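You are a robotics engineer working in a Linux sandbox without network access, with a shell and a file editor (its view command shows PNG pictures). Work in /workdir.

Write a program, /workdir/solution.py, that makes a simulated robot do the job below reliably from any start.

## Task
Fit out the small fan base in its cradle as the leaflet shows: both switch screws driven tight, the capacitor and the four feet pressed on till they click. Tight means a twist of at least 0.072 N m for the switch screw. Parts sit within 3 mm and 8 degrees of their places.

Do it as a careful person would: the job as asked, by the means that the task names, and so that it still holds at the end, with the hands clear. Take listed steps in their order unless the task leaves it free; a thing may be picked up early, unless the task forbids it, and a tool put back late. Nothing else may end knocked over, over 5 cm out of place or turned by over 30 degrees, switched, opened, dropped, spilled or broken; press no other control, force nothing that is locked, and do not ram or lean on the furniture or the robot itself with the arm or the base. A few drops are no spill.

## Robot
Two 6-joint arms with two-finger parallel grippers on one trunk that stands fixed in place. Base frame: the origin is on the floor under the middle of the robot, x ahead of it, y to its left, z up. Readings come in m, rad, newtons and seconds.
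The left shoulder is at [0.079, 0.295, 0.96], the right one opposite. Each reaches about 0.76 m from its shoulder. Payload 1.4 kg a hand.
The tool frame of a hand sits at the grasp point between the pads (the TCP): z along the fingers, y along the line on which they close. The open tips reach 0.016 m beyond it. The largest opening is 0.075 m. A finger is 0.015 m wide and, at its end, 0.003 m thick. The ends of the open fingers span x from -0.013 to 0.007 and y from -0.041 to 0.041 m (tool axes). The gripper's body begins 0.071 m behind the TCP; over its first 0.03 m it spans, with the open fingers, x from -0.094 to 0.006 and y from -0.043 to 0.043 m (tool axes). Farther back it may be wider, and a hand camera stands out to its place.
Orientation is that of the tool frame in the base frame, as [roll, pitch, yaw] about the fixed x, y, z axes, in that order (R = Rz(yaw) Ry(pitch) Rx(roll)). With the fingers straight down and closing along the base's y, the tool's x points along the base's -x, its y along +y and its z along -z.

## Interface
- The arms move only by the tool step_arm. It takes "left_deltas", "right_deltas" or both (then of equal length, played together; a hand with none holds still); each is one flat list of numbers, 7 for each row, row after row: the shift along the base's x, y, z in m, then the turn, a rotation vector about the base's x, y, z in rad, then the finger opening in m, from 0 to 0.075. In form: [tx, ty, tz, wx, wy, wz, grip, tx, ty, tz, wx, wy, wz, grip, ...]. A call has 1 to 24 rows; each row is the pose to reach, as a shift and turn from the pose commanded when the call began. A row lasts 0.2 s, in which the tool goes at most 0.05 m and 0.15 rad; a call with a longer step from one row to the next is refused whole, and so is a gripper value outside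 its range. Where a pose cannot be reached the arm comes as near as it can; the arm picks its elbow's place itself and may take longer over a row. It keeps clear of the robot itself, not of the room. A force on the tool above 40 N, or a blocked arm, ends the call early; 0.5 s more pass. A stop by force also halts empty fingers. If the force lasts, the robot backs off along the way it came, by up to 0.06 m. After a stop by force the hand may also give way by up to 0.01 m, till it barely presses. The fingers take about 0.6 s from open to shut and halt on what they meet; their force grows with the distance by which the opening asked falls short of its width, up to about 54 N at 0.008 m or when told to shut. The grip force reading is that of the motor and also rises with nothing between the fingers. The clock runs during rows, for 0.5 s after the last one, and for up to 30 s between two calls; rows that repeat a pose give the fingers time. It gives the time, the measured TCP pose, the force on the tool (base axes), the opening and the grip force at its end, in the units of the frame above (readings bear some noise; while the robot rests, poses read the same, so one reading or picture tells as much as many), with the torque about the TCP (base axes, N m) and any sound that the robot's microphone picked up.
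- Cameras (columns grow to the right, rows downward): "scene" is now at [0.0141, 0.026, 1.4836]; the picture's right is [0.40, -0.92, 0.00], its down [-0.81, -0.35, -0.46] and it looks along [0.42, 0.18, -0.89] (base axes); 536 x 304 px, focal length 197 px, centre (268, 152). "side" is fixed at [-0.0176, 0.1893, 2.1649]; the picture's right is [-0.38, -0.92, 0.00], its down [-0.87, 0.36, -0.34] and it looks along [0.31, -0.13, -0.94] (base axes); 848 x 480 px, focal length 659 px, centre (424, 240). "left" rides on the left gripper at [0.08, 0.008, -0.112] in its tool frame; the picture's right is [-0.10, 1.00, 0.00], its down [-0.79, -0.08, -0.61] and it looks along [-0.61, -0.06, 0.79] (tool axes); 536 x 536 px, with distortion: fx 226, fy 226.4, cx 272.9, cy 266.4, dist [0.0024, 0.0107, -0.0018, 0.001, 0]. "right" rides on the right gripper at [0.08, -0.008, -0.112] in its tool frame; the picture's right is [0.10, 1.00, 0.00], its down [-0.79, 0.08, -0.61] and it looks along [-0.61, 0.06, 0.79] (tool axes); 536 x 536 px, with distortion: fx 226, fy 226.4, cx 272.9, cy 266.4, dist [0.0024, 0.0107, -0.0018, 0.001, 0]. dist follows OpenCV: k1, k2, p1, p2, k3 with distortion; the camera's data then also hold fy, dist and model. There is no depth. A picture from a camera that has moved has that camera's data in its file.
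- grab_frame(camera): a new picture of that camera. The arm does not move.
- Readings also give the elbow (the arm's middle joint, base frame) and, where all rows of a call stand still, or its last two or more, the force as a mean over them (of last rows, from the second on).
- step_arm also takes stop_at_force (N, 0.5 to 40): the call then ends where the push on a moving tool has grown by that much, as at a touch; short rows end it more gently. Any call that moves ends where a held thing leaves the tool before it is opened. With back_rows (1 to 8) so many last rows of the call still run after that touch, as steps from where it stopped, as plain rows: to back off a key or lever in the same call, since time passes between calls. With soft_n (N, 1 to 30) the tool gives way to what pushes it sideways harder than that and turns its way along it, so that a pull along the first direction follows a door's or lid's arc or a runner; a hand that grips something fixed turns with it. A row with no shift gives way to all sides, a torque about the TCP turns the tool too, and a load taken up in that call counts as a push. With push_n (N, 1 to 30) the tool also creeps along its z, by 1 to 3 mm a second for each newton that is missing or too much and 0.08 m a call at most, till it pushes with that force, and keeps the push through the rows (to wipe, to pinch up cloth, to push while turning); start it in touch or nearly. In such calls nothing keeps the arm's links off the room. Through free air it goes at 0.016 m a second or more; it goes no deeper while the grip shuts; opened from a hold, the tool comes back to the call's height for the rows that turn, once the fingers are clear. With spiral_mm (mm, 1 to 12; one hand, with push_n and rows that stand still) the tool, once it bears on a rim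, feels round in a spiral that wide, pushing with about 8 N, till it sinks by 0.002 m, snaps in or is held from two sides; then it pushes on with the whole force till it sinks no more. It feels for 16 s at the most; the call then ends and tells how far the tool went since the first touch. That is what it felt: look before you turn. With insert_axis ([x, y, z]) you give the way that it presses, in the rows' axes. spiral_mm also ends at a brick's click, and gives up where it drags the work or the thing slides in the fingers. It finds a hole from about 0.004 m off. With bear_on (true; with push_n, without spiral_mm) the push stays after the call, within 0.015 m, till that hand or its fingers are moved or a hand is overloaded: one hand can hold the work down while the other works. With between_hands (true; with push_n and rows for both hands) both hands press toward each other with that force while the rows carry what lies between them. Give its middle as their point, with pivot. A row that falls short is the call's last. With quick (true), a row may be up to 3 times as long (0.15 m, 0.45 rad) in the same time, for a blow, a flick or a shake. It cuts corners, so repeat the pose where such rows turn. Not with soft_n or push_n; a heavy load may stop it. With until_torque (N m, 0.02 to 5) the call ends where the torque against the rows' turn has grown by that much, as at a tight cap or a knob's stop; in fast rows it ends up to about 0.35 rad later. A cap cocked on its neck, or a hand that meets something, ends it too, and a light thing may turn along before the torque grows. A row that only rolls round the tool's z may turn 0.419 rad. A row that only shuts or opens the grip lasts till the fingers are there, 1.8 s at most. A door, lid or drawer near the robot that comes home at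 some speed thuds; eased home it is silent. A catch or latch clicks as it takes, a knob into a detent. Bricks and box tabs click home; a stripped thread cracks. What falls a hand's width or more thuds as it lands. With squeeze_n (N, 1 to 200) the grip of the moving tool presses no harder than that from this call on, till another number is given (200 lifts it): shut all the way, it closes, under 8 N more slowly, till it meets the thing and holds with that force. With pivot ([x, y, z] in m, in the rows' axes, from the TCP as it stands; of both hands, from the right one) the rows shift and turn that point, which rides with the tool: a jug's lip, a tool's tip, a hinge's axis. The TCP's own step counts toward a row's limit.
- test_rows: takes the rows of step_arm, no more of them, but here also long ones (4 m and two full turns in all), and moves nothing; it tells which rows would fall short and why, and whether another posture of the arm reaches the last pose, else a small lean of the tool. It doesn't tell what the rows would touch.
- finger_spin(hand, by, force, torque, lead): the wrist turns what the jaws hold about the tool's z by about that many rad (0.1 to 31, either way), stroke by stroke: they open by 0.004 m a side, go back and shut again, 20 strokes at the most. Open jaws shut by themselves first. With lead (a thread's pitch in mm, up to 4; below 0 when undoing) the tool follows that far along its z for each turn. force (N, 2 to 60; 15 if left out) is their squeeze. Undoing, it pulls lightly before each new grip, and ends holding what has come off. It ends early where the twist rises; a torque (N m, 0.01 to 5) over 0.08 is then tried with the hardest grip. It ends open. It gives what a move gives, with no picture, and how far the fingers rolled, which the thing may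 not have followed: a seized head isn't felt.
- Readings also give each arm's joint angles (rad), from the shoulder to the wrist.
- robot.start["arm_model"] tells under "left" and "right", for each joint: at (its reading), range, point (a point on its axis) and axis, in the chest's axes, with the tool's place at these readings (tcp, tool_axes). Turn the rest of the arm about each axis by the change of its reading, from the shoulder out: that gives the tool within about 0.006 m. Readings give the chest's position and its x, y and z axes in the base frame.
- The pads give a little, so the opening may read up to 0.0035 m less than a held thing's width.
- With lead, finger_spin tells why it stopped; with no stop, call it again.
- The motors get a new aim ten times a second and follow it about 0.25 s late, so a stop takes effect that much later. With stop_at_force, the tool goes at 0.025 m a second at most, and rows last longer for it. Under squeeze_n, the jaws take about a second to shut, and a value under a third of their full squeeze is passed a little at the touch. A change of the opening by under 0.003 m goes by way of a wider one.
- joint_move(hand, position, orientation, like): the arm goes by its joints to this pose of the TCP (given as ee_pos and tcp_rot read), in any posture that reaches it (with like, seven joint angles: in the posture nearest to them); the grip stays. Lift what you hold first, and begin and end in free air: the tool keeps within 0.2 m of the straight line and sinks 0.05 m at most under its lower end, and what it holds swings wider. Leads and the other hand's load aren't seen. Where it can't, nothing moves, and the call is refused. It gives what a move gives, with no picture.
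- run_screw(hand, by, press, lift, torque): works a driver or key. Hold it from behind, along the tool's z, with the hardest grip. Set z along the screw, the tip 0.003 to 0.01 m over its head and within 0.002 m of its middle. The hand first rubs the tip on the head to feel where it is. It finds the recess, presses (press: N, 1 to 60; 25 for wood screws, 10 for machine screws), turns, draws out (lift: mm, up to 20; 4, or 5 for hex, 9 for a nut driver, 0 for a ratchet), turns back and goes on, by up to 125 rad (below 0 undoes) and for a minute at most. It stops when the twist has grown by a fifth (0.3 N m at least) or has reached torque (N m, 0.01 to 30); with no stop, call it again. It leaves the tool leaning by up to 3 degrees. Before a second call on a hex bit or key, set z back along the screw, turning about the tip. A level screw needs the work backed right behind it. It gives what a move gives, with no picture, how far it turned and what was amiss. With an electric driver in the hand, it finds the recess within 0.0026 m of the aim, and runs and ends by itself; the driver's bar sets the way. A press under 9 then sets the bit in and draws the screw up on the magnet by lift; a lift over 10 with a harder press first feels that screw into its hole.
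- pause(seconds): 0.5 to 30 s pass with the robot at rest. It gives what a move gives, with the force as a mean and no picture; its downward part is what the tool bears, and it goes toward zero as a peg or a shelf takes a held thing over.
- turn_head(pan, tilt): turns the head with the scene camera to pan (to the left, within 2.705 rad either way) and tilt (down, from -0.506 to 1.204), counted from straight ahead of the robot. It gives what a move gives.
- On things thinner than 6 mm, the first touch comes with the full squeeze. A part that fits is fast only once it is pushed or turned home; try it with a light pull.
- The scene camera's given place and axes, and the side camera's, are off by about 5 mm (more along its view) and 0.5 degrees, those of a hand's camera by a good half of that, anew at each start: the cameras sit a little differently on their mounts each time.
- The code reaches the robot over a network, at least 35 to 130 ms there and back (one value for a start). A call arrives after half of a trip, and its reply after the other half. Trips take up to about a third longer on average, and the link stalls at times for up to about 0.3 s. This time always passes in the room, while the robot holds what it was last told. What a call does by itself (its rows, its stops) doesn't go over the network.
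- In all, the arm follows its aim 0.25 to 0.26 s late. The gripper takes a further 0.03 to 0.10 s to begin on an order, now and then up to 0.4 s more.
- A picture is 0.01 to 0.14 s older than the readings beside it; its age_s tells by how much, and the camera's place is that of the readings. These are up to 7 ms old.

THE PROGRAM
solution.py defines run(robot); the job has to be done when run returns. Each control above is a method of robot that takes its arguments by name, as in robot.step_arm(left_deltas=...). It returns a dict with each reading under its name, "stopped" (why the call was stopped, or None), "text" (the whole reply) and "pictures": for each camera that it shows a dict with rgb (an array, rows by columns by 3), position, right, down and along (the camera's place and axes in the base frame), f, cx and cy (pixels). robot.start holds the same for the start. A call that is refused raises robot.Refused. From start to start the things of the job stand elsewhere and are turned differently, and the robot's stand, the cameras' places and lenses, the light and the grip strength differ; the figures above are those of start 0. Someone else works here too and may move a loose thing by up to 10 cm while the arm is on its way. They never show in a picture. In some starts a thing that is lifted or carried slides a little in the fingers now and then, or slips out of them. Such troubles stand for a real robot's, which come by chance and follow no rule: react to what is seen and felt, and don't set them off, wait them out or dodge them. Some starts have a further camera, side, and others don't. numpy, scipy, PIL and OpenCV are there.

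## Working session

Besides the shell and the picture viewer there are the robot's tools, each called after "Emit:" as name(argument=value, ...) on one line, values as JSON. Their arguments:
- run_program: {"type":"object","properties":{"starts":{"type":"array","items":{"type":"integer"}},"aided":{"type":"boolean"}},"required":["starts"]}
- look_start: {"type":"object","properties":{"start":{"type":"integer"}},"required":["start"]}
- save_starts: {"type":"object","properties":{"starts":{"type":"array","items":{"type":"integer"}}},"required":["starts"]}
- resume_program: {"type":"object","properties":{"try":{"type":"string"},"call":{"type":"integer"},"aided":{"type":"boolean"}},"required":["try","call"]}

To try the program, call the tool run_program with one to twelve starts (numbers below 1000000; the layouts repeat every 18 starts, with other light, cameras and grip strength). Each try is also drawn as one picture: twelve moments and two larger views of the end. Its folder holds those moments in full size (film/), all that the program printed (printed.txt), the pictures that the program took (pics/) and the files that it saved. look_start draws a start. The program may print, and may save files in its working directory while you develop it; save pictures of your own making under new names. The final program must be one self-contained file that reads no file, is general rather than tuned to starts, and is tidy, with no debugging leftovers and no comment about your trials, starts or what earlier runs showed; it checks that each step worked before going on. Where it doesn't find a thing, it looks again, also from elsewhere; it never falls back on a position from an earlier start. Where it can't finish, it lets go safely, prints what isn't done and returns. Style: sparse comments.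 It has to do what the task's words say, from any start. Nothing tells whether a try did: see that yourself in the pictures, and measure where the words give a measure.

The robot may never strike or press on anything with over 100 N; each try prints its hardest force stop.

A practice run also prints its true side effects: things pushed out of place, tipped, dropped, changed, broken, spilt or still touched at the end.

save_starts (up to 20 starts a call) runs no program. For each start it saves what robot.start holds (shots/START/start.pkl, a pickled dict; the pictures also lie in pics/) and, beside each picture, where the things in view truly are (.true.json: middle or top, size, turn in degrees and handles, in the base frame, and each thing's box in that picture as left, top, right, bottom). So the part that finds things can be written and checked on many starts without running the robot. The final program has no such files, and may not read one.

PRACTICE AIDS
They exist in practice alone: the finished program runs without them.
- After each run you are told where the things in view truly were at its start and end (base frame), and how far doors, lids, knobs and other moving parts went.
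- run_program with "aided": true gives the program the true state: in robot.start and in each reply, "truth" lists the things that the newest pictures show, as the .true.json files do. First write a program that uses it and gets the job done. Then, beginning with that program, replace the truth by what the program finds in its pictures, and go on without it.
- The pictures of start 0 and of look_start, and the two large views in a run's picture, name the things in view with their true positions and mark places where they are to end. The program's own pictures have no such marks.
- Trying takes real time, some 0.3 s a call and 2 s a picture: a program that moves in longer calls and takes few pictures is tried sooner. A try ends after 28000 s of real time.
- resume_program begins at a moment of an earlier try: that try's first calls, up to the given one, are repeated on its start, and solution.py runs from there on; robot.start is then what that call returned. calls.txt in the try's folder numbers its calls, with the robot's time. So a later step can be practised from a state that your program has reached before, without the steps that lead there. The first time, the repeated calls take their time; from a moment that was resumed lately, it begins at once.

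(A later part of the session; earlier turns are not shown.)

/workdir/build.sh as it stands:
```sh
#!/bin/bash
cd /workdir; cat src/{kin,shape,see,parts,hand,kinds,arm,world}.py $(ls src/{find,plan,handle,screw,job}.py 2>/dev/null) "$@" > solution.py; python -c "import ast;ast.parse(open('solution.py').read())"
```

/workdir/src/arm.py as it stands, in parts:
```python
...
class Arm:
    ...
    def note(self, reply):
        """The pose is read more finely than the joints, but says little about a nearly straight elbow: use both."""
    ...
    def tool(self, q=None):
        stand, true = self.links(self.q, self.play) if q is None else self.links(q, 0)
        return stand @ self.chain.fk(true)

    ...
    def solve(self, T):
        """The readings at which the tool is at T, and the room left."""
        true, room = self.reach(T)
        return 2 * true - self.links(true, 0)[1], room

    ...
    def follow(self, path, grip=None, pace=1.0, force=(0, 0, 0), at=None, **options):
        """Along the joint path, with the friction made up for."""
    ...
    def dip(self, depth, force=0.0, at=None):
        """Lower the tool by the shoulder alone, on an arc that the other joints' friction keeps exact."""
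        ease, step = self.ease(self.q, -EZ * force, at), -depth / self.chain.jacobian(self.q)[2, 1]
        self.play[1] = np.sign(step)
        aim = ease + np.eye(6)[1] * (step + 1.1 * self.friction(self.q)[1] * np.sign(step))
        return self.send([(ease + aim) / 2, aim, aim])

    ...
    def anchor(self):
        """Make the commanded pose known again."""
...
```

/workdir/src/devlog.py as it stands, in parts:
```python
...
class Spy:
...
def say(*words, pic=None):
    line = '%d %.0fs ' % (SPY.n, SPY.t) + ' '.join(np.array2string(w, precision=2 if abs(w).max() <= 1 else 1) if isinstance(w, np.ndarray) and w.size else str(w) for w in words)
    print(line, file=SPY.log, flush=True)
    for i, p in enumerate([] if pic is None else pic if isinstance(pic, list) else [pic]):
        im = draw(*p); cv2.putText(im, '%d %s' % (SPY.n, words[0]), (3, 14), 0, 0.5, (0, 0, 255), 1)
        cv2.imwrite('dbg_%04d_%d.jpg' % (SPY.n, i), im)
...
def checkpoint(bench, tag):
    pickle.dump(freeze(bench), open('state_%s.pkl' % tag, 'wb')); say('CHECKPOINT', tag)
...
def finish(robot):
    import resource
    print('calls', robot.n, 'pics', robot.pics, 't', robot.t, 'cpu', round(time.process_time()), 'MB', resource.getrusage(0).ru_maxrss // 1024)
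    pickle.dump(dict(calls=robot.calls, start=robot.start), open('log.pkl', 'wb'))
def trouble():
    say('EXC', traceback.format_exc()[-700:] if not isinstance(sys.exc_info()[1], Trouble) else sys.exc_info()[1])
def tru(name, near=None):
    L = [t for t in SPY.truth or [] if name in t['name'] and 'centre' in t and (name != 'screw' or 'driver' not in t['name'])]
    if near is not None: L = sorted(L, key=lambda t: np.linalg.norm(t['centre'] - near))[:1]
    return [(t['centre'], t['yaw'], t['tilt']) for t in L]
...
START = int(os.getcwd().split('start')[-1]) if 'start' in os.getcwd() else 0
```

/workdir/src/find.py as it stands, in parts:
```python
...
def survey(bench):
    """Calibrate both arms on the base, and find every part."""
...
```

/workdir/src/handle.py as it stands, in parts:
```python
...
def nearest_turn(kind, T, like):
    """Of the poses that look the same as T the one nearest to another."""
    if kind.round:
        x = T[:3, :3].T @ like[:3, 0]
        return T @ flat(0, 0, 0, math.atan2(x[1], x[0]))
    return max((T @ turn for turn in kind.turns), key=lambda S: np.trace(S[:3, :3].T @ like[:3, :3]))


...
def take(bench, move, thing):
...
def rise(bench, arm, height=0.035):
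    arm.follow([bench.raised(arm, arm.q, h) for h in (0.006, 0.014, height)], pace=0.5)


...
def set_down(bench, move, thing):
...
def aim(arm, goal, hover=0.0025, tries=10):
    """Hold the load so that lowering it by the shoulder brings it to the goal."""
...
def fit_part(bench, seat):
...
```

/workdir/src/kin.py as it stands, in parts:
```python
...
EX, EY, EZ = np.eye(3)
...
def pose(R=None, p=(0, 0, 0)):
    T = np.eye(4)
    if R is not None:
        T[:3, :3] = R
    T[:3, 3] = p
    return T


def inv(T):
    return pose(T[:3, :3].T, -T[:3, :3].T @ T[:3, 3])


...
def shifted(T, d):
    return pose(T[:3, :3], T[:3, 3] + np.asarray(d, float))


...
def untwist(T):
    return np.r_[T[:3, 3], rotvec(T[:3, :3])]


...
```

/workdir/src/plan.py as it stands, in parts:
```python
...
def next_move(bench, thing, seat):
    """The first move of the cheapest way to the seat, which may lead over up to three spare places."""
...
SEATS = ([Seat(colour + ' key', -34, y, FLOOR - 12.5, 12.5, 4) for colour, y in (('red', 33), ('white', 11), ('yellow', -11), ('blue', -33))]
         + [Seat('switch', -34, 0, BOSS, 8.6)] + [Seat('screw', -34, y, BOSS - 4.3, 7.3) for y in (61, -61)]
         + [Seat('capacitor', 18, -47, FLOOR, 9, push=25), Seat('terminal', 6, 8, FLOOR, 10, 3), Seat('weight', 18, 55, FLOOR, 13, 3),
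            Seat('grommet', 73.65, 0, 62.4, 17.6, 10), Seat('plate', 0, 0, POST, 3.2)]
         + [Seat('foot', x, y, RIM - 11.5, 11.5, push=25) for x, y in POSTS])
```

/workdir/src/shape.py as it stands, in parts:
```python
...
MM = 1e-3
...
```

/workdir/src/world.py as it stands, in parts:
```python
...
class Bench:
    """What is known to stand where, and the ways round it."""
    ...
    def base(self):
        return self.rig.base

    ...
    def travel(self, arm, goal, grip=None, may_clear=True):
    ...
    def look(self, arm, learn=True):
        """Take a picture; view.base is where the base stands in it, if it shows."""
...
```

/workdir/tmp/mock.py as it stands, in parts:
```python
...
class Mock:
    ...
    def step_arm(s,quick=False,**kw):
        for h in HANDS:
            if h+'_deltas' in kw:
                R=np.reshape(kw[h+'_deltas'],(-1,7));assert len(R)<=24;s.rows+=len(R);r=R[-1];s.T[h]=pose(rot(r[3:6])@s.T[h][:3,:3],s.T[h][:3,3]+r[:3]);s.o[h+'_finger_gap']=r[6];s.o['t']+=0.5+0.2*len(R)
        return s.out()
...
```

```bash
cd /workdir; grep -l spiral -r --include=*.py . | head; grep -il "spiral\|felt" runs/*/printed.txt runs/*/log.txt runs/*/calls.txt 2>/dev/null | head; cat src/parts.py src/hand.py src/see.py
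```

```text
# ---------------------------------------------------------------- the things of the job

TABLE = 0.74
FLOOR, BOSS, POST, RIM = 39.0, 53.35, 76.75, 80.0
POSTS = [(x, y) for x in (56, -56) for y in (81, -81)]


def base_shape():
    s = Shape(3.0, np.array([-0.8, 1, 1]))
    outer, inner = rect(150, 200, 24.6), rect(144.6, 194.6, 21.9)
    s.prism(outer, 36, RIM, edges='t', solid=False).prism(inner, FLOOR, RIM, edges='t', solid=False, inward=True)
    s.rows = [r for r in s.rows if r[0] < 0.06 or abs(r[1]) > 0.01]
    for k in range(len(outer)):
        s.prism(np.array([inner[k - 1], outer[k - 1], outer[k], inner[k]]), 36, RIM, edges='')
    s.step = 2.0
    for at in POSTS:
        s.prism(disc(14, at), FLOOR, POST, edges='t').mark(disc(6.3, at, 12), POST)
    for y in (-1, 1):
        s.prism(rect(14, 23.1, 3.3, (-34, y * 56.4)), FLOOR, BOSS, edges='t').mark(disc(4.85, (-34, y * 61), 12), BOSS)
    for y in (-33, -11, 11, 33):
        s.mark(rect(20.35, 16.3, 0, (-34, y)), FLOOR)
    return s.mark(disc(23.35, (44, 0), 24), FLOOR).done()


def holes(s, d, y, z):
    return s.mark(disc(d, (0, y), 12), z).mark(disc(d, (0, -y), 12), z)


def key_shape():
    s = Shape(1.5).prism(rect(20.2, 16.2), 1.5, 12.5, edges='bs').prism(rect(23, 19), 12.5, 14.5)
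    return s.prism(rect(13.7, 11.7), 14.5, 26).done()


def switch_shape():
    s = Shape(2).prism(rect(27.3, 91.5), 0.2, 15.6).prism(rect(18.2, 138, 3), 0, 3, edges='tB')
    return holes(holes(s, 5.85, 61, 3), 4.55, 50.5, 3).prism(rect(1.5, 72), 15.6, 22, edges='').done()


def weight_shape():
    return holes(Shape(2).prism(rect(34, 44, 4.2), 0, 18), 5.65, 12, 18).done()


def terminal_shape():
    s = holes(Shape(1.5).prism(rect(15.9, 32, 2.2), 0, 13.8), 4.65, 8, 13.8)
    for at in [(x, y) for x in (-4, 4) for y in (-13, 0, 13)]:
        s.mark(disc(3.55, at, 8), 14.8)
    return s.done()


def grommet_shape():
    s = Shape(1.5).prism(rect(3.3, 13.8), 4, 14.6, edges='ts')
    for x in (-4.15, 4.15):
        s.prism(rect(5, 22, 0, (x, 0)), 0, 14.6)
    s.rows = [r for r in s.rows if abs(r[0]) > 0.00166 or abs(r[1]) > 0.00689]
    return s.done()


def capacitor_shape():
    s = holes(Shape(2).prism(rect(18, 64, 3.9), 0, 4), 4.6, 27, 4)
    can = disc(24, n=24)
    for side in (-1, 1):
        T = pose(rot(EX * side * math.pi / 2), (0, 0, 14.5))
        s.prism(can, 0, 20, T=T, edges='S').prism(can, 20, 21, disc(22, n=24), T=T, edges='tB')
        for y in (13.5, 16):
            first = len(s.rows)
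            s.prism(disc(24.1, n=24), y - 1, y, T=T, edges='t', solid=False)
            for r in s.rows[first:]:
                r[6:9] = r[9:12]
    return s.done()


def turned(step, profile, n=24):
    """A round thing from (height, diameter) pairs."""
    s = Shape(step)
    for (z0, d0), (z1, d1) in zip(profile, profile[1:]):
        if z1 > z0:
            s.prism(disc(d0, n=n), z0, z1, disc(d1, n=n), edges='tBS' if z1 == profile[-1][0] else 'TBS')
    return s.done()


def plate_shape():
    s = Shape(4).prism(rect(143.2, 193.1, 21), 0, 3.2, edges='TB')
    s.step = 2
    for at in POSTS:
        s.mark(disc(7.5, at, 12), 3.2)
    return s.prism(rect(12, 40), 3.2, 12.4).done()


def cradle_shape():
    s = Shape().prism(rect(186, 238), 0, 8, edges='').prism(rect(140, 190, 20), 8, FLOOR, edges='')
    for k in (-1, 1):
        s.prism(rect(50, 10, 0, (0, k * 107.5)), 8, 54, edges='')
        for y in (-58, 58):
            s.prism(rect(10, 34, 0, (k * 82.5, y)), 8, 54, edges='')
    for x, y, apart, top in ((18, -47, 27, 48), (6, 8, 8, 49), (18, 55, 12, 52), (-34, 0, 50.5, 62)):
        for k in (-1, 1):
            s.prism(rect(4, 4, 0, (x, y + k * apart)), FLOOR, top, edges='')
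    return s.done()


BASE, CRADLE = base_shape(), cradle_shape()
DRIVER = turned(2, [(0, 1.5), (5, 5), (55, 5), (55, 15), (61, 23), (128, 23), (131, 19)], 16)
TOOL_BLOCK = Shape(2).prism(rect(60, 60), 0, 46).mark(disc(7, n=10), 46).done()
PARTS_BLOCK = Shape(4).prism(rect(80, 135), 0, 20).done()
FOOT = turned(1.5, [(0, 6), (11.5, 6), (11.5, 20), (21, 20), (24, 16.5)])
SCREW = turned(1, [(0, 5), (12, 5), (12, 9), (14.3, 9), (16, 7)], 16)


# ---------------------------------------------------------------- the hand

DOWN = np.diag([-1.0, 1, -1])
# height along the tool, front and back edge of the pad, thickness
FINGER = np.array([[-60, 10, -58, 23], [-36, 7.7, -41.9, 15.9], [-6, 4.8, -22.5, 7], [11, 6.3, -10.2, 3.4], [16, 5.75, -4.3, 2.5]])

CAMERA = Shape().prism(rect(36, 36), -28, 10, edges='').prism(rect(20, 90, 0, (0, 45)), -20, 45, edges='').done()
FOREARM = Shape().prism(disc(100, n=8), -50, 350, edges='').done()


def finger_cut(level, y):
    _, front, back, thick = level
    cut = np.array([[front, 0], [front, thick], [back, min(thick, 4)], [back, 0]])
    return (cut + (0, abs(y)))[::1 if y > 0 else -1] * (1, 1 if y > 0 else -1)


def finger_outline(gap):
    s = Shape(1.5, -np.ones(3))
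    for y in (-gap / 2 - 0.3, gap / 2 + 0.3):
        for a, b in zip(FINGER[1:], FINGER[2:]):
            s.prism(finger_cut(a, y), a[0], b[0], finger_cut(b, y), edges='ST' if b[0] == 16 else 'S')
    return s.done()


@functools.lru_cache(None)
def hand_shape(gap):
    s = Shape(1.5).prism(rect(104, 100, 0, (-43, 0)), -210, -68, edges='')
    for y in (-gap / 2 - 1e-3, gap / 2 + 1e-3):
        s.prism(rect(104, 26, 0, (-43, y + math.copysign(12, y))), -72, -58, edges='')
        for a, b in zip(FINGER, FINGER[1:]):
            s.prism(finger_cut(a, y), a[0], b[0], finger_cut(b, y), edges='')
    return s.done()


@functools.lru_cache(None)
def hand_balls(gap, side):
    """The hand as balls (x, y, z, radius) in the tool frame."""
    out = []
    for i, z in enumerate(np.r_[16:-14:-3, -14:-61:-4.6]):
        front, back, thick = (np.interp(z, FINGER[:, 0], FINGER[:, k]) for k in (1, 2, 3))
        cut = [(front, 0), (front, thick), (back, min(thick, 4))] + [(back, 0), ((front + back) / 2, thick / 2 + 1.2)] * (i % 3 == 0)
        out += [(x, k * (gap / 2 + y), z, 0) for x, y in cut for k in (-1, 1)]
    out += [(x, y, -80, 10) for x in (-84, -58, -30, -2) for y in np.linspace(-1, 1, 5) * max(33, gap / 2 + 15)]
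    out += [(-44, 0, -120, 36), (-44, 0, -160, 42), (-44, 0, -200, 45), (86, 8 * side, -120, 18)]
    out += [(x, x / 10 * side, -103 - x / 5, 8) for x in (15, 30, 45, 60)]
    return np.array(out, float) * MM


def pad_overlap(xz):
    """How far the points lie inside the pad's outline."""
    x, z = xz.T
    return np.min([16 - z, np.interp(z, FINGER[:, 0], FINGER[:, 1]) - x, (x - np.interp(z, FINGER[:, 0], FINGER[:, 2])) * 0.8, z + 14], 0)


# ---------------------------------------------------------------- pictures

class View:
    """A picture, its camera's pose T and the shapes that may hide things in it."""

    def __init__(self, pic):
        self.rgb = pic['rgb']
        self.f = np.array([pic['f'], pic.get('fy', pic['f'])], float)
        self.c = np.array([pic['cx'], pic['cy']], float)
        self.dist = np.array(pic.get('dist', np.zeros(5)), float)
        U, _, V = np.linalg.svd(np.array([pic['right'], pic['down'], pic['along']], float).T)
        self.told = pose(U @ V, pic['position'])
        self.T = self.told.copy()
        self.hiders = []

    def img(self):
        img = cv2.GaussianBlur(self.rgb.astype(np.float32), (0, 0), 0.6)
        return img * np.float32(170 / max(np.percentile(img[::2, ::2], 90), 20))

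    def pixels(self, X):
        x, y = (X[:, :2] / np.maximum(X[:, 2:], 1e-3)).clip(-3, 3).T
        k1, k2, p1, p2, k3 = self.dist
        r = x * x + y * y
        g = 1 + r * (k1 + r * (k2 + r * k3))
        return np.c_[x * g + 2 * p1 * x * y + p2 * (r + 2 * x * x), y * g + p1 * (r + 2 * y * y) + 2 * p2 * x * y] * self.f + self.c

    def project(self, pts):
        return self.pixels(apply(inv(self.T), np.atleast_2d(pts)))

    def rays(self, uv):
        K = np.array([[self.f[0], 0, self.c[0]], [0, self.f[1], self.c[1]], [0, 0, 1]])
        n = cv2.undistortPoints(np.asarray(uv, float).reshape(-1, 1, 2), K, self.dist)[:, 0]
        return np.c_[n, np.ones(len(n))] @ self.T[:3, :3].T

    def on_level(self, uv, z):
        d = self.rays(uv)
        return self.T[:3, 3] + d * ((z - self.T[2, 3]) / np.minimum(d[:, 2], -1e-3))[:, None]

    def inside(self, uv, rim=3):
        h, w = self.rgb.shape[:2]
        return (uv[:, 0] > rim) & (uv[:, 0] < w - 1 - rim) & (uv[:, 1] > rim) & (uv[:, 1] < h - 1 - rim)

    def hidden(self, pts, but=None):
        hid = np.zeros(len(pts), bool)
        for shape, T, grow in self.hiders:
            if T is not but:
                back = inv(T)
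                hid |= shape.blocks(apply(back, pts), apply(back, self.T[:3, 3]), grow)
        return hid

    def colours(self, uv):
        uv = np.asarray(uv, np.float32)
        rows = uv.reshape(len(uv), -1, 2)
        out = cv2.remap(self.img, rows[..., 0], rows[..., 1], cv2.INTER_LINEAR, borderMode=cv2.BORDER_REPLICATE)
        return out.reshape(uv.shape[:-1] + (3,))

    def visible(self, shape, T):
        idx = shape.seen(apply(inv(T), self.T[:3, 3]))
        pts = apply(T, shape.P[idx])
        X = apply(inv(self.T), pts)
        ok = self.inside(self.pixels(X)) & (X[:, 2] > 0.01)
        ok[ok] = ~self.hidden(pts[ok])
        return idx[ok]

    def contour(self, shape, T, idx):
        M = inv(self.T) @ T
        X = apply(M, shape.P[idx])
        uv = self.pixels(X)
        t = self.pixels(X + shape.tan[idx] @ M[:3, :3].T * 1e-4) - uv
        t /= np.linalg.norm(t, axis=1)[:, None] + 1e-12
        facing = np.sum(X * (shape.n1[idx] @ M[:3, :3].T), 1) < 0
        return X, uv, t[:, ::-1] * (-1, 1) * np.where(facing, 1, -1)[:, None]

    def edges(self, uv, n, reach, tone=None):
        """For each point the offset along its normal to the likeliest edge, and that edge's contrast."""
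        s = np.arange(-math.ceil(reach * 2) - 2, math.ceil(reach * 2) + 3) * 0.5
        line = uv[:, None] + n[:, None] * s[:, None]
        t = (n[:, ::-1] * (1, -1))[:, None]
        c = (self.colours(line) + self.colours(line + t * 0.8) + self.colours(line - t * 0.8)) / 3
        fall = c[:, :-2] - c[:, 2:]
        g = np.linalg.norm(fall, axis=2)
        mid, s = g[:, 1:-1], s[2:-2]
        score = np.sqrt(mid) * ((mid >= g[:, :-2]) & (mid > g[:, 2:])) * np.exp(-0.7 * (s / reach) ** 2)
        if tone is not None:
            score *= fall[:, 1:-1] @ tone > 0
        k, i = score.argmax(1), np.arange(len(uv))
        a, b, c = g[i, k], g[i, k + 1], g[i, k + 2]
        return s[k] + 0.25 * (a - c) / np.minimum(a - 2 * b + c, -1e-6), b * (score[i, k] > 0)


class Fit:
    def __init__(self, T, info, share, count):
        self.T, self.info, self.share, self.count = T, info, share, count


def fit_edges(shape, T, views, sigma, reaches=(5, 3, 2, 1.5, 1.5), prior=None):
    """Move a shape onto the pictures' edges. sigma: how far it may stray from the prior, in its own axes."""
    prior = T if prior is None else prior
    shapes = shape if isinstance(shape, list) else [shape] * len(views)
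    stiff = np.diag(1 / np.square(sigma)) if np.ndim(sigma) == 1 else sigma
    info, share, count, seen = np.zeros((6, 6)), 0.0, 0, None
    for turn, reach in enumerate(reaches):
        if turn % 2 == 0:
            seen = [v.visible(s, T) for v, s in zip(views, shapes)]
        J, r, g = [], [], []
        for v, shape, idx in zip(views, shapes, seen):
            if len(idx):
                X, uv, n = v.contour(shape, T, idx)
                off, contrast = v.edges(uv, n, reach, shape.tone)
                m = n * v.f / X[:, 2:]
                m = np.c_[m, -np.sum(m * X[:, :2], 1) / X[:, 2]] @ v.T[:3, :3].T @ T[:3, :3]
                J.append(np.c_[m, np.cross(shape.P[idx], m)])
                r.append(off)
                g.append(contrast)
        if not J:
            return Fit(T, info, 0.0, 0)
        J, r, g = np.vstack(J), np.concatenate(r), np.concatenate(g)
        trust = np.clip((g - 3) / 20, 0, 1)
        x, away = np.zeros(6), untwist(inv(prior) @ T)
        for scale in (0.6 * reach, 0.35 * reach, 0.25 * reach):
            w = trust / (1 + ((r - J @ x) / scale) ** 2) ** 2 / max(0.6, 0.3 * reach) ** 2
            info = J.T @ (J * w[:, None])
            x = np.linalg.solve(info + stiff, J.T @ (w * r) - stiff @ away)
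        T = T @ twist(x)
        count = len(r)
        share = float(np.mean((abs(r - J @ x) < 0.8) & (g > 6)))
    return Fit(T, info, share, count)


def swing_to_match(shape, T, view, span, rolls=(0.0,)):
    """Turn the camera so that the shape's edges lie on the picture's; the search covers span pixels either way."""
    img = cv2.GaussianBlur(view.img, (0, 0), 1.0)
    gx, gy = cv2.Sobel(img, cv2.CV_32F, 1, 0, scale=0.125), cv2.Sobel(img, cv2.CV_32F, 0, 1, scale=0.125)
    maps = []
    for a in np.arange(8) * math.pi / 8:
        along = np.linalg.norm(gx * math.cos(a) + gy * math.sin(a), axis=2)
        across = np.linalg.norm(gy * math.cos(a) - gx * math.sin(a), axis=2)
        maps.append(cv2.GaussianBlur(np.clip(along - across, 0, 12), (0, 0), 1.2))
    maps = np.pad(np.array(maps), ((0, 0), (1, 1), (1, 1)))
    idx = view.visible(shape, T)
    if len(idx) < 20:
        return view.T
    idx = idx[::max(1, len(idx) // 250)]
    X, uv, n = view.contour(shape, T, idx)
    kind = np.round(np.arctan2(n[:, 1], n[:, 0]) * 8 / math.pi).astype(int) % 8
    aim = unit(X.mean(0))
    a = unit(np.cross(aim, EY))
    steps = np.arange(-span, span + 1, 2.5) / view.f[0]
    best = (-1, None)
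    for i, roll in ((i, roll) for i in steps for roll in rolls):
        R = Rotation.from_rotvec(i * a + roll * aim + np.outer(steps, np.cross(aim, a))).as_matrix()
        px = np.round(view.pixels((X @ R.transpose(0, 2, 1)).reshape(-1, 3))).astype(int).reshape(len(R), -1, 2) + 1
        score = maps[kind, px[..., 1].clip(0, maps.shape[1] - 1), px[..., 0].clip(0, maps.shape[2] - 1)].sum(1)
        if score.max() > best[0]:
            best = score.max(), R[score.argmax()]
    return view.T @ pose(best[1].T)
```

```bash
cd /workdir; cat > tmp/sheet.py <<'E'
import sys,glob,cv2,numpy as np
def sheet(files,out,cols=6,size=None):
    ims=[cv2.imread(f) for f in files]
    if size: ims=[cv2.resize(i,(size,size*i.shape[0]//i.shape[1]),interpolation=cv2.INTER_AREA) for i in ims]
    while len(ims)%cols: ims.append(ims[0]*0)
    cv2.imwrite(out,np.vstack([np.hstack(ims[i:i+cols]) for i in range(0,len(ims),cols)]))
if __name__=='__main__':
    run,a,b=sys.argv[1],int(sys.argv[2]),int(sys.argv[3])
    F=[f for f in sorted(glob.glob('runs/%s/dbg_*.jpg'%run)) if a<=int(f.split('dbg_')[1][:4])<=b]
    sheet(F,'tmp/sheet.png',int(sys.argv[4]) if len(sys.argv)>4 else 4)
E
python tmp/sheet.py 017_start2 227 277
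```

```text
(no output)
```

View /workdir/tmp/sheet.png

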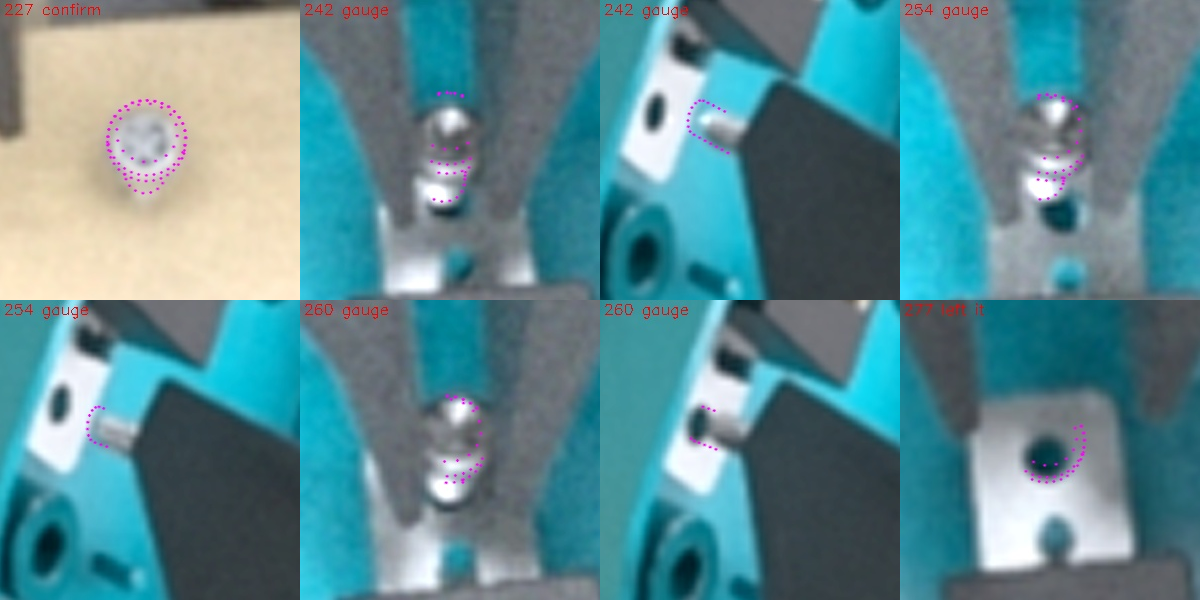

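```bash
cd /workdir; cat resume.sh; cat > tmp/e.py <<'E'
def run(robot):
    robot=Spy(robot)
    try:
        W=Bench(robot);survey(W);checkpoint(W,'survey')
        fit_part(W,SEATS[4]);checkpoint(W,'4')
        seat=SEATS[5+START//18%2]
        thing=min([t for t in W.things if t.name=='screw' and not t.rest],key=lambda t:np.linalg.norm(t.at-W.base[:3,3]))
        for _ in range(4):
            move=next_move(W,thing,seat);say('move',move.arm.name,move.cost,move.rest)
            if not take(W,move,thing): continue
            rise(W,move.arm)
            if move.rest is None: break
            set_down(W,move,thing)
        arm=move.arm;base=W.base
        def goal(h=0.0): return shifted(nearest_turn(thing.kind, base @ seat.T, move.put @ inv(move.G)), EZ*h)
        def error(): return untwist(inv(goal()) @ arm.tool() @ thing.held)*1e3
        hover=shifted(move.put,EZ*(seat.depth+0.008))
        W.travel(arm,arm.solve(shifted(hover,EZ*0.012))[0]);checkpoint(W,'held')
        for k,(off,push,wide) in enumerate([((1.5,0),4,6),((0,1.5),4,6),((-1.5,0),4,10),((0,-2),8,10)]):
            arm.follow([arm.solve(hover)[0]],pace=0.3)
            v=W.look(arm,learn=False)
            if v.base is not None: base=v.base
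            say('before',tru('screw',goal()[:3,3]),pic=(v,thing.shape,arm.tool()@thing.held))
            g=goal(seat.depth)@pose(None,np.r_[off,0]*MM)
            say('aim',aim(arm,g),error())
            arm.dip(0.004);say('dip',error())
            v=W.look(arm,learn=False);say('dipped',tru('screw',goal()[:3,3]),pic=(v,thing.shape,arm.tool()@thing.held))
            arm.note(robot.step_arm(**{arm.name+'_deltas':[0]*6+[0.0]},push_n=push,spiral_mm=wide,insert_axis=[0,0,-1]))
            say('spiral',error(),arm.reply[arm.name+'_wrist_force'],arm.gap)
            v=W.look(arm,learn=False);say('after',tru('screw',goal()[:3,3]),pic=(v,thing.shape,arm.tool()@thing.held))
            arm.note(robot.step_arm(**{arm.name+'_deltas':sum([[0,0,z,0,0,0,0] for z in (0.01,0.02,0.03,0.04,0.04)],[])}))
            say('lifted',error(),arm.gap)
            arm.anchor()
    except Exception: trouble()
    finish(robot)
E
./build.sh src/devlog.py tmp/e.py
```

```text
#!/bin/bash
# resume.sh state.pkl script.py
cd /workdir; python -c "
import sys,zlib,base64,pickle
b=open('$1','rb').read();print('call',pickle.loads(b)['n'])
open('tmp/state.py','w').write('STATE=%r\n'%base64.b64encode(zlib.compress(b)))"; ./build.sh src/devlog.py tmp/state.py $2
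```

Emit:
run_program(starts=[2,20,14,32,12], aided=true)

```text
start 2: the program ran to its end; ended at 308 s after 159 calls; force stops 0; side effects: fb screw1 is still touched; picture: runs/018_start2/film.png
truly, at the start (base frame, m): red piano key middle [0.333, 0.214, 0.753], turned 179.0 degrees; white piano key middle [0.138, 0.537, 0.753], turned -44.0 degrees; yellow piano key middle [0.176, 0.432, 0.753], turned 179.0 degrees; blue piano key middle [0.303, 0.35, 0.753], turned 175.0 degrees; piano switch middle [0.402, 0.262, 0.751], turned -45.0 degrees; ballast weight middle [0.609, 0.367, 0.749], turned -165.0 degrees; terminal block middle [0.559, 0.103, 0.747], turned 112.0 degrees; cord grommet middle [0.309, 0.486, 0.748], turned 149.0 degrees; vented base plate middle [0.248, 0.639, 0.757], turned 67.0 degrees; switch screw middle [0.421, 0.134, 0.748], turned 177.0 degrees; run capacitor middle [0.506, 0.179, 0.753], turned -127.0 degrees; push-in foot middle [0.534, 0.509, 0.752], turned -157.0 degrees; push-in foot middle [0.481, 0.568, 0.752], turned -120.0 degrees; push-in foot middle [0.655, 0.331, 0.752], turned -86.0 degrees; push-in foot middle [0.488, 0.098, 0.752], turned 150.0 degrees; small fan base middle [0.442, 0.428, 0.787], turned -45.0 degrees
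truly, at the end (base frame, m): red piano key middle [0.333, 0.214, 0.753], turned 179.0 degrees; white piano key middle [0.138, 0.537, 0.753], turned -44.0 degrees; yellow piano key middle [0.176, 0.432, 0.753], turned 179.0 degrees; blue piano key middle [0.303, 0.35, 0.753], turned 175.0 degrees; piano switch middle [0.418, 0.403, 0.804], turned -44.0 degrees; ballast weight middle [0.609, 0.367, 0.749], turned -165.0 degrees; terminal block middle [0.559, 0.103, 0.747], turned 112.0 degrees; cord grommet middle [0.309, 0.486, 0.748], turned 149.0 degrees; vented base plate middle [0.248, 0.639, 0.757], turned 67.0 degrees; switch screw middle [0.359, 0.431, 0.814], turned 170.0 degrees; run capacitor middle [0.506, 0.179, 0.753], turned -127.0 degrees; push-in foot middle [0.534, 0.509, 0.752], turned -157.0 degrees; push-in foot middle [0.481, 0.568, 0.752], turned -120.0 degrees; push-in foot middle [0.655, 0.331, 0.752], turned -86.0 degrees; push-in foot middle [0.488, 0.098, 0.752], turned 150.0 degrees; small fan base middle [0.442, 0.427, 0.787], turned -45.0 degrees
calls 159 pics 50 t 308.4 cpu 19 MB 200

start 20: the program ran to its end; ended at 133 s after 68 calls; force stops 0; side effects: none; picture: runs/018_start20/film.png
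truly, at the start (base frame, m): red piano key middle [0.333, 0.214, 0.753], turned 179.0 degrees; white piano key middle [0.138, 0.537, 0.753], turned -44.0 degrees; yellow piano key middle [0.176, 0.432, 0.753], turned 179.0 degrees; blue piano key middle [0.303, 0.35, 0.753], turned 175.0 degrees; piano switch middle [0.402, 0.262, 0.751], turned -45.0 degrees; ballast weight middle [0.609, 0.367, 0.749], turned -165.0 degrees; terminal block middle [0.559, 0.103, 0.747], turned 112.0 degrees; cord grommet middle [0.309, 0.486, 0.748], turned 149.0 degrees; vented base plate middle [0.248, 0.639, 0.757], turned 67.0 degrees; switch screw middle [0.421, 0.134, 0.748], turned 177.0 degrees; run capacitor middle [0.506, 0.179, 0.753], turned -127.0 degrees; push-in foot middle [0.534, 0.509, 0.752], turned -157.0 degrees; push-in foot middle [0.481, 0.568, 0.752], turned -120.0 degrees; push-in foot middle [0.655, 0.331, 0.752], turned -86.0 degrees; push-in foot middle [0.488, 0.098, 0.752], turned 150.0 degrees; small fan base middle [0.442, 0.428, 0.787], turned -45.0 degrees
truly, at the end (base frame, m): red piano key middle [0.333, 0.214, 0.753], turned 179.0 degrees; white piano key middle [0.138, 0.537, 0.753], turned -44.0 degrees; blue piano key middle [0.303, 0.35, 0.753], turned 175.0 degrees; piano switch middle [0.402, 0.262, 0.751], turned -45.0 degrees; ballast weight middle [0.609, 0.367, 0.749], turned -165.0 degrees; terminal block middle [0.559, 0.103, 0.747], turned 112.0 degrees; cord grommet middle [0.309, 0.486, 0.748], turned 149.0 degrees; vented base plate middle [0.248, 0.639, 0.757], turned 67.0 degrees; switch screw middle [0.421, 0.134, 0.748], turned 177.0 degrees; switch screw middle [0.503, 0.24, 0.748], turned -69.0 degrees; run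 capacitor middle [0.506, 0.179, 0.753], turned -127.0 degrees; push-in foot middle [0.534, 0.509, 0.752], turned -157.0 degrees; push-in foot middle [0.481, 0.568, 0.752], turned -120.0 degrees; push-in foot middle [0.655, 0.331, 0.752], turned -86.0 degrees; push-in foot middle [0.488, 0.098, 0.752], turned 150.0 degrees; yellow cross screwdriver middle [0.713, 0.275, 0.811], turned -47.0 degrees
calls 68 pics 27 t 133.1 cpu 15 MB 205

start 14: the program ran to its end; ended at 287 s after 152 calls; force stops 0; side effects: fb screw1 is still touched; picture: runs/018_start14/film.png
truly, at the start (base frame, m): red piano key middle [0.579, 0.264, 0.753], turned -154.0 degrees; white piano key middle [0.355, 0.165, 0.753], turned -29.0 degrees; yellow piano key middle [0.324, 0.299, 0.753], turned -48.0 degrees; blue piano key middle [0.308, 0.142, 0.753], turned 40.0 degrees; piano switch middle [0.337, 0.039, 0.751], turned -71.0 degrees; ballast weight middle [0.546, -0.032, 0.749], turned 27.0 degrees; terminal block middle [0.337, -0.217, 0.747], turned -63.0 degrees; cord grommet middle [0.264, 0.268, 0.748], turned 54.0 degrees; vented base plate middle [0.496, 0.376, 0.758], turned 0.0 degrees; switch screw middle [0.239, 0.006, 0.748], turned -137.0 degrees; switch screw middle [0.276, 0.049, 0.748], turned -97.0 degrees; run capacitor middle [0.311, -0.13, 0.753], turned 42.0 degrees; push-in foot middle [0.568, 0.202, 0.752], turned -160.0 degrees; push-in foot middle [0.537, -0.086, 0.752], turned 88.0 degrees; push-in foot middle [0.251, 0.163, 0.752], turned -59.0 degrees; push-in foot middle [0.411, 0.004, 0.752], turned 154.0 degrees
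truly, at the end (base frame, m): red piano key middle [0.579, 0.264, 0.753], turned -154.0 degrees; white piano key middle [0.355, 0.165, 0.753], turned -29.0 degrees; yellow piano key middle [0.324, 0.299, 0.753], turned -48.0 degrees; blue piano key middle [0.308, 0.142, 0.753], turned 40.0 degrees; piano switch middle [0.431, 0.139, 0.804], turned -89.0 degrees; ballast weight middle [0.546, -0.032, 0.749], turned 27.0 degrees; terminal block middle [0.337, -0.217, 0.747], turned -63.0 degrees; cord grommet middle [0.264, 0.268, 0.748], turned 54.0 degrees; vented base plate middle [0.496, 0.376, 0.758], turned 0.0 degrees; switch screw middle [0.429, 0.199, 0.803], turned 105.0 degrees; run capacitor middle [0.311, -0.13, 0.753], turned 42.0 degrees; push-in foot middle [0.568, 0.202, 0.752], turned -160.0 degrees; push-in foot middle [0.537, -0.086, 0.752], turned 88.0 degrees; push-in foot middle [0.251, 0.163, 0.752], turned -59.0 degrees; push-in foot middle [0.411, 0.004, 0.752], turned 154.0 degrees; small fan base middle [0.465, 0.139, 0.787], turned -90.0 degrees
calls 152 pics 38 t 286.6 cpu 16 MB 189

start 32: the program ran to its end; ended at 149 s after 70 calls; force stops 0; side effects: none; picture: runs/018_start32/film.png
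truly, at the start (base frame, m): red piano key middle [0.579, 0.264, 0.753], turned -154.0 degrees; white piano key middle [0.355, 0.165, 0.753], turned -29.0 degrees; yellow piano key middle [0.324, 0.299, 0.753], turned -48.0 degrees; blue piano key middle [0.308, 0.142, 0.753], turned 40.0 degrees; piano switch middle [0.337, 0.039, 0.751], turned -71.0 degrees; ballast weight middle [0.546, -0.032, 0.749], turned 27.0 degrees; terminal block middle [0.337, -0.217, 0.747], turned -63.0 degrees; cord grommet middle [0.264, 0.268, 0.748], turned 54.0 degrees; vented base plate middle [0.496, 0.376, 0.758], turned 0.0 degrees; switch screw middle [0.239, 0.006, 0.748], turned -137.0 degrees; switch screw middle [0.276, 0.049, 0.748], turned -97.0 degrees; run capacitor middle [0.311, -0.13, 0.753], turned 42.0 degrees; push-in foot middle [0.568, 0.202, 0.752], turned -160.0 degrees; push-in foot middle [0.537, -0.086, 0.752], turned 88.0 degrees; push-in foot middle [0.251, 0.163, 0.752], turned -59.0 degrees; push-in foot middle [0.411, 0.004, 0.752], turned 154.0 degrees
truly, at the end (base frame, m): red piano key middle [0.579, 0.264, 0.753], turned -154.0 degrees; white piano key middle [0.355, 0.165, 0.753], turned -29.0 degrees; yellow piano key middle [0.324, 0.299, 0.753], turned -48.0 degrees; blue piano key middle [0.308, 0.142, 0.753], turned 40.0 degrees; piano switch middle [0.337, 0.039, 0.751], turned -71.0 degrees; ballast weight middle [0.546, -0.032, 0.749], turned 27.0 degrees; terminal block middle [0.337, -0.217, 0.747], turned -63.0 degrees; cord grommet middle [0.264, 0.268, 0.748], turned 54.0 degrees; vented base plate middle [0.496, 0.376, 0.758], turned 0.0 degrees; switch screw middle [0.239, 0.006, 0.748], turned -137.0 degrees; switch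 screw middle [0.276, 0.049, 0.748], turned -97.0 degrees; run capacitor middle [0.311, -0.13, 0.753], turned 42.0 degrees; push-in foot middle [0.568, 0.202, 0.752], turned -160.0 degrees; push-in foot middle [0.537, -0.086, 0.752], turned 88.0 degrees; push-in foot middle [0.251, 0.163, 0.752], turned -59.0 degrees; push-in foot middle [0.411, 0.004, 0.752], turned 154.0 degrees
calls 70 pics 24 t 148.4 cpu 15 MB 200

start 12: the program ran to its end; ended at 367 s after 194 calls; force stops 0; side effects: fb screw1 is still touched; picture: runs/018_start12/film.png
truly, at the start (base frame, m): red piano key middle [0.341, 0.121, 0.753], turned -25.0 degrees; white piano key middle [0.374, 0.232, 0.753], turned 110.0 degrees; yellow piano key middle [0.344, -0.152, 0.753], turned -21.0 degrees; blue piano key middle [0.624, 0.162, 0.753], turned -13.0 degrees; piano switch middle [0.386, 0.021, 0.751], turned -91.0 degrees; ballast weight middle [0.303, -0.007, 0.749], turned -41.0 degrees; terminal block middle [0.402, -0.236, 0.747], turned 46.0 degrees; cord grommet middle [0.415, 0.29, 0.748], turned -42.0 degrees; vented base plate middle [0.534, 0.401, 0.755], turned -87.0 degrees; switch screw middle [0.279, -0.055, 0.748], turned 32.0 degrees; run capacitor middle [0.34, -0.255, 0.753], turned 47.0 degrees; push-in foot middle [0.411, -0.086, 0.752], turned -68.0 degrees; push-in foot middle [0.572, -0.264, 0.752], turned -98.0 degrees; push-in foot middle [0.489, -0.24, 0.752], turned 87.0 degrees; push-in foot middle [0.377, 0.172, 0.752], turned -165.0 degrees; parts block middle [0.48, -0.135, 0.75], turned -90.0 degrees
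truly, at the end (base frame, m): red piano key middle [0.341, 0.121, 0.753], turned -25.0 degrees; white piano key middle [0.374, 0.232, 0.753], turned 110.0 degrees; yellow piano key middle [0.344, -0.152, 0.753], turned -21.0 degrees; blue piano key middle [0.624, 0.162, 0.753], turned -13.0 degrees; piano switch middle [0.481, 0.09, 0.804], turned 90.0 degrees; ballast weight middle [0.303, -0.007, 0.749], turned -41.0 degrees; terminal block middle [0.402, -0.236, 0.747], turned 46.0 degrees; cord grommet middle [0.415, 0.29, 0.748], turned -42.0 degrees; vented base plate middle [0.534, 0.401, 0.755], turned -87.0 degrees; switch screw middle [0.279, -0.055, 0.748], turned 32.0 degrees; switch screw middle [0.48, 0.15, 0.797], turned 135.0 degrees; run capacitor middle [0.34, -0.255, 0.753], turned 47.0 degrees; push-in foot middle [0.411, -0.086, 0.752], turned -68.0 degrees; push-in foot middle [0.572, -0.264, 0.752], turned -98.0 degrees; push-in foot middle [0.489, -0.24, 0.752], turned 87.0 degrees; push-in foot middle [0.377, 0.172, 0.752], turned -165.0 degrees
calls 194 pics 50 t 367.3 cpu 25 MB 208
```

```bash
cd /workdir; for s in 2 14 12; do echo "=== $s"; sed -n '/CHECKPOINT 4/,$p' runs/018_start$s/log.txt | cut -c1-330 | sed 's/  */ /g'; done; for s in 20 32; do tail -n 8 runs/018_start$s/log.txt | cut -c1-250; done
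```

```text
=== 2
107 172s CHECKPOINT 4
107 172s move left 0.8062399256715711 None
112 190s confirm screw share 0.68 presence 0.91 [ 0.3 1.8 -0.3]
116 195s take screw left q2 1.53 off 0.6 n 2 [ 0.5 0.2 -0.3 -5.8 -2.5 -2.1] gap 7.8 of 9.0 52.6
119 208s CHECKPOINT held
121 209s before [([0.371, 0.449, 0.813], 170.0, 1)]
124 213s aim 0.4972571402014726 [ 1.8 -1.1 9.6 -4.6 -7.1 -3.6]
125 214s dip [ 1.6 0.7 6.3 6.2 -5.6 -3.8]
126 214s dipped [([0.37, 0.451, 0.804], 170.0, 2)]
127 232s !! step_arm the left tool went since the first touch: [-0.0004, -0.002, 0.0]
127 232s spiral [ 1.5 2. 6.3 -39.2 11.5 3.3] [3.3, 0.7, 4.2] 0.0078
128 232s after [([0.37, 0.449, 0.804], 170.0, 1)]
129 233s lifted [ 3.9 22.7 24.8 32.7 8.6 1.5] 0.0078
132 236s before [([0.371, 0.449, 0.812], 170.0, 1)]
133 237s aim 0.9754674019709201 [-0.2 1.1 8.7 -9.4 -2.8 -1.9]
134 238s dip [-0.3 1.9 6.8 -3.5 -1. -0.7]
135 238s dipped [([0.37, 0.448, 0.804], 170.0, 1)]
136 256s !! step_arm the left tool went since the first touch: [0.0047, -0.0035, -0.0029]
136 256s spiral [-7.5 -0.4 3.8 -8.1 3.6 6.3] [1.5, 6.0, 8.5] 0.0078
137 256s after [([0.375, 0.444, 0.801], 170.0, 1)]
138 257s lifted [-10.4 20.2 18. 55.4 -6.3 -0.1] 0.0078
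141 259s before [([0.372, 0.45, 0.812], 170.0, 1)]
143 262s aim 0.6923609701788299 [-1.2 -1.4 9.5 -1.7 -1.9 -9.8]
144 263s dip [-1.3 -0.1 6.2 7.3 0.3 -9. ]
145 263s dipped [([0.374, 0.447, 0.804], 169.0, 2)]
146 281s !! step_arm the left tool went since the first touch: [0.0026, -0.0022, -0.003]
146 281s spiral [-7. -1. 3.3 20.9 -7.7 -0.2] [1.9, 6.3, 7.5] 0.0078
147 281s after [([0.376, 0.445, 0.801], 170.0, 3)]
148 282s lifted [-11.9 13.8 21.4 59.9 -10.8 -11.1] 0.0078
151 284s before [([0.372, 0.449, 0.812], 170.0, 1)]
153 287s aim 0.6810633860529556 [-0. -2.7 9.2 -7.3 4.6 2.5]
154 288s dip [-0.1 -1.2 6.3 2.3 5.9 1.8]
155 288s dipped [([0.373, 0.449, 0.804], 170.0, 1)]
156 306s !! step_arm the left tool went since the first touch: [0.0009, -0.0012, 0.0]
156 306s spiral [ -3.3 -1.7 5.8 -18. 14. 12.8] [0.7, 5.6, 11.0] 0.0078
157 306s after [([0.375, 0.448, 0.804], 171.0, 1)]
158 308s lifted [-9.9 21.1 17.4 55.5 11.4 -1.3] 0.0078
=== 14
91 161s CHECKPOINT 4
91 161s move left 0.5761241930096519 None
93 165s confirm screw share 0.82 presence 0.94 [ 0.3 -2.2 0.1]
97 170s take screw left q2 1.83 off 0.7 n 2 [ 0.6 0.3 0.4 -3. -7.8 0.8] gap 7.7 of 9.0 60.0
101 183s CHECKPOINT held
103 185s before [([0.431, 0.203, 0.816], 100.0, 2)]
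109 192s aim 0.7058974036918758 [ 1.6 -0.7 8.9 4. 4. -23.3]
110 193s dip [ 2. 1.1 4.7 14.7 3.8 -22.3]
111 193s dipped [([0.43, 0.202, 0.804], 99.0, 3)]
112 200s !! step_arm the left tool went since the first touch: [0.0011, -0.0014, -0.0069] | stopped in row 1 (left hand): it sank and bears again, or is held from two sides; the commanded pose is now the measured one
112 200s spiral [ -1.1 -0.2 -1.4 13.1 14.8 -24.4] [-0.5, 1.4, 2.9] 0.0077
113 200s after [([0.431, 0.2, 0.797], 99.0, 0)]
114 202s lifted [ 0.1 1.4 14.5 29.6 6.3 -25.2] 0.0077
117 204s before [([0.429, 0.201, 0.814], 101.0, 1)]
120 208s aim 0.4260934624721768 [ 0. 0.4 10.2 -7.7 -6. -10.9]
121 209s dip [ -0.3 2.4 5.9 2.8 -6.2 -11.3]
122 209s dipped [([0.429, 0.201, 0.805], 100.0, 2)]
123 226s !! step_arm the left tool went since the first touch: [0.0024, -0.0007, -0.007] | stopped in row 1 (left hand): it sank and bears again, or is held from two sides; the commanded pose is now the measured one
123 226s spiral [ -2.5 0.6 -1.2 25. 7.5 -16.8] [0.1, 0.8, 1.3] 0.0078
124 226s after [([0.431, 0.2, 0.797], 100.0, 0)]
125 228s lifted [ -0.6 6.1 25.7 48.5 0.3 -17.2] 0.0077
128 230s before [([0.429, 0.201, 0.814], 101.0, 1)]
135 238s aim 0.6257646327608298 [-1.5 -0.5 9.2 -5.2 7.9 -9.5]
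136 239s dip [-1.1 0.4 6.3 0.6 7.7 -9.6]
137 239s dipped [([0.43, 0.201, 0.805], 101.0, 1)]
138 257s !! step_arm the left tool went since the first touch: [0.0016, 0.0016, -0.0042]
138 257s spiral [ 2.1 -0.9 -3.3 -19.8 56.4 -19.4] [-5.7, -1.3, 5.7] 0.0077
139 257s after [([0.431, 0.202, 0.797], 101.0, 0)]
140 259s lifted [ 3.6 1.1 11. 10.1 51.4 -18.9] 0.0077
143 261s before [([0.43, 0.205, 0.815], 102.0, 3)]
146 265s aim 0.6661736979042663 [-0.4 -3.3 10.4 -8.7 -2. 11. ]
147 266s dip [-0.7 -0.6 4. 8.2 -2.5 10.4]
148 266s dipped [([0.431, 0.201, 0.803], 103.0, 4)]
149 284s !! step_arm the left tool went since the first touch: [0.0002, -0.0001, -0.0004]
149 284s spiral [-3.2 -1.3 -2.8 3.6 7.9 31.2] [3.4, 7.0, 10.0] 0.0077
150 284s after [([0.431, 0.2, 0.797], 105.0, 0)]
151 286s lifted [ -2.2 2.1 3.9 4.6 -27.5 24.2] 0.0077
=== 12
118 203s CHECKPOINT 4
118 203s move right 3.593438810682084 None
122 211s confirm screw share 0.64 presence 0.63 [-0.78 -0.12 -0.45]
126 216s take screw right q2 1.24 off 0.9 n 2 [-0.3 0.5 -0.4 0.6 -5. 4.4] gap 7.7 of 9.0 59.4
129 226s CHECKPOINT held
131 228s before [([0.479, 0.15, 0.808], 143.0, 1)]
134 232s aim 0.9584286163104172 [ 1.6 -0. 8.1 -2. -3.5 -1.8]
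135 233s dip [-0.4 -0.4 -1.2 -1.2 9.4 -2.2]
136 233s dipped [([0.48, 0.151, 0.797], 143.0, 0)]
137 251s !! step_arm the right tool went since the first touch: [0.0, -0.0004, -0.0007]
137 251s spiral [ 2.3 2.7 -1.8 -14.4 -89.8 -3.6] [-1.6, -4.5, 6.2] 0.0077
138 251s after [([0.481, 0.152, 0.797], 141.0, 0)]
139 253s lifted [ -0.9 3.2 2.3 -28.4 -65.1 -12.3] 0.0077
142 256s before [([0.481, 0.151, 0.802], 140.0, 3)]
152 269s aim 1.7121009745243205 [ 0.6 1.6 10. -2.4 -40.5 -35.1]
153 270s dip [ 0.9 2.2 -2.3 0.2 -29.5 -34.1]
154 270s dipped [([0.481, 0.15, 0.799], 137.0, 1)]
155 289s !! step_arm the right tool went since the first touch: [0.0001, 0.0, -0.0005]
155 289s spiral [ 2.1 -0.9 -5.2 15.5 -89.9 -15.3] [4.5, 7.2, 6.7] 0.0077
156 289s after [([0.481, 0.152, 0.797], 137.0, 0)]
157 291s lifted [ -0.4 -0.6 -1.4 17.9 -79.7 -10.7] 0.0077
160 293s before [([0.48, 0.15, 0.8], 136.0, 0)]
170 306s aim 1.4602427282246888 [-1. -0.3 11.1 3.9 8.9 -0.3]
171 307s dip [-0.2 0.4 4.8 5.4 12. 2.7]
172 307s dipped [([0.48, 0.15, 0.805], 136.0, 3)]
173 326s !! step_arm the right tool went since the first touch: [0.0001, -0.0002, -0.001]
173 326s spiral [ 2.5 -1.5 -3.8 -5.6 -123.7 17. ] [6.5, 8.6, 5.5] 0.0077
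174 326s after [([0.481, 0.152, 0.797], 136.0, 0)]
175 328s lifted [ -0.7 -1.5 -1.8 -4.2 -112.7 17.1] 0.0077
178 332s before [([0.481, 0.151, 0.801], 135.0, 2)]
188 345s aim 1.6276289993625028 [ -0.3 -1.7 7.5 -6.2 -22.5 -12.9]
189 346s dip [ 0. -1.3 -2.3 -2.3 -16.6 -11.3]
190 346s dipped [([0.481, 0.15, 0.799], 134.0, 1)]
191 365s !! step_arm the right tool went since the first touch: [-0.0001, -0.0002, -0.0009]
191 365s spiral [ 2.4 -1.9 -5.1 8.1 -123.4 9.7] [4.7, 5.3, 8.5] 0.0077
192 365s after [([0.482, 0.152, 0.797], 135.0, 0)]
193 366s lifted [ -0.4 -1.6 -3.3 6.4 -112.9 7.2] 0.0077
58 119s search [('red key', 0, 8.2), ('screw', 0, 8.0), ('tool block', 0, 7.6), ('screw', 0, 6.8), ('foot', 0, 6.1), ('grommet', 0, 3.7), ('yellow key', 0, 2.8), ('driver', 0, 2.2), ('white key', 0, 0.0)] missing ['plate', 'foot']
60 122s search [('red key', 0, 8.3), ('screw', 0, 8.0), ('tool block', 0, 7.6), ('screw', 0, 6.8), ('foot', 0, 6.1), ('grommet', 0, 3.7), ('yellow key', 0, 2.8), ('driver', 0, 2.2), ('white key', 0, 0.0)] missing ['plate', 'foot']
62 126s search [('red key', 0, 8.3), ('screw', 0, 8.0), ('tool block', 0, 7.6), ('screw', 0, 6.8), ('foot', 0, 6.1), ('grommet', 0, 3.7), ('yellow key', 0, 2.8), ('driver', 0, 2.4), ('white key', 0, 0.0)] missing ['plate', 'foot']
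64 128s search [('red key', 0, 8.5), ('screw', 0, 8.0), ('tool block', 0, 7.6), ('screw', 0, 6.8), ('foot', 0, 6.1), ('grommet', 0, 3.7), ('yellow key', 0, 2.8), ('driver', 0, 2.4), ('white key', 0, 0.0)] missing ['plate', 'foot']
66 131s search [('red key', 0, 8.5), ('screw', 0, 8.0), ('tool block', 0, 7.6), ('screw', 0, 6.8), ('foot', 0, 6.1), ('grommet', 0, 3.7), ('driver', 0, 3.2), ('yellow key', 0, 2.8), ('white key', 0, 0.0)] missing ['plate', 'foot']
68 133s search [('red key', 0, 8.5), ('screw', 0, 8.0), ('tool block', 0, 7.6), ('screw', 0, 6.8), ('foot', 0, 6.1), ('driver', 0, 4.9), ('grommet', 0, 3.7), ('yellow key', 0, 2.8), ('white key', 0, 0.0)] missing ['plate', 'foot']
68 133s CHECKPOINT survey
68 133s EXC no grip for the switch
52 112s search [('blue key', 0, 8.9), ('capacitor', 0, 8.3), ('foot', 0, 7.9), ('yellow key', 0, 7.3), ('screw', 0, 6.9), ('red key', 0, 5.8), ('driver', 0, 4.0)] missing ['foot']
56 122s search [('capacitor', 0, 8.3), ('screw', 0, 8.0), ('foot', 0, 7.9), ('yellow key', 0, 7.5), ('red key', 0, 5.8), ('driver', 0, 4.0)] missing ['foot']
60 133s search [('screw', 0, 8.8), ('foot', 0, 7.9), ('yellow key', 0, 7.5), ('red key', 0, 5.8), ('driver', 0, 4.0)] missing ['foot']
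62 138s search [('screw', 0, 8.8), ('foot', 0, 7.9), ('red key', 0, 6.1), ('driver', 0, 4.0)] missing ['foot']
64 141s search [('screw', 0, 8.8), ('red key', 0, 8.5), ('foot', 0, 7.9), ('driver', 0, 4.0), ('foot', 0, 2.8)] missing []
64 141s CHECKPOINT survey
64 141s move switch left cost 0.3 tilt [12.2 12. ] None 0.0
70 148s EXC the left arm does not get where it is sent
```

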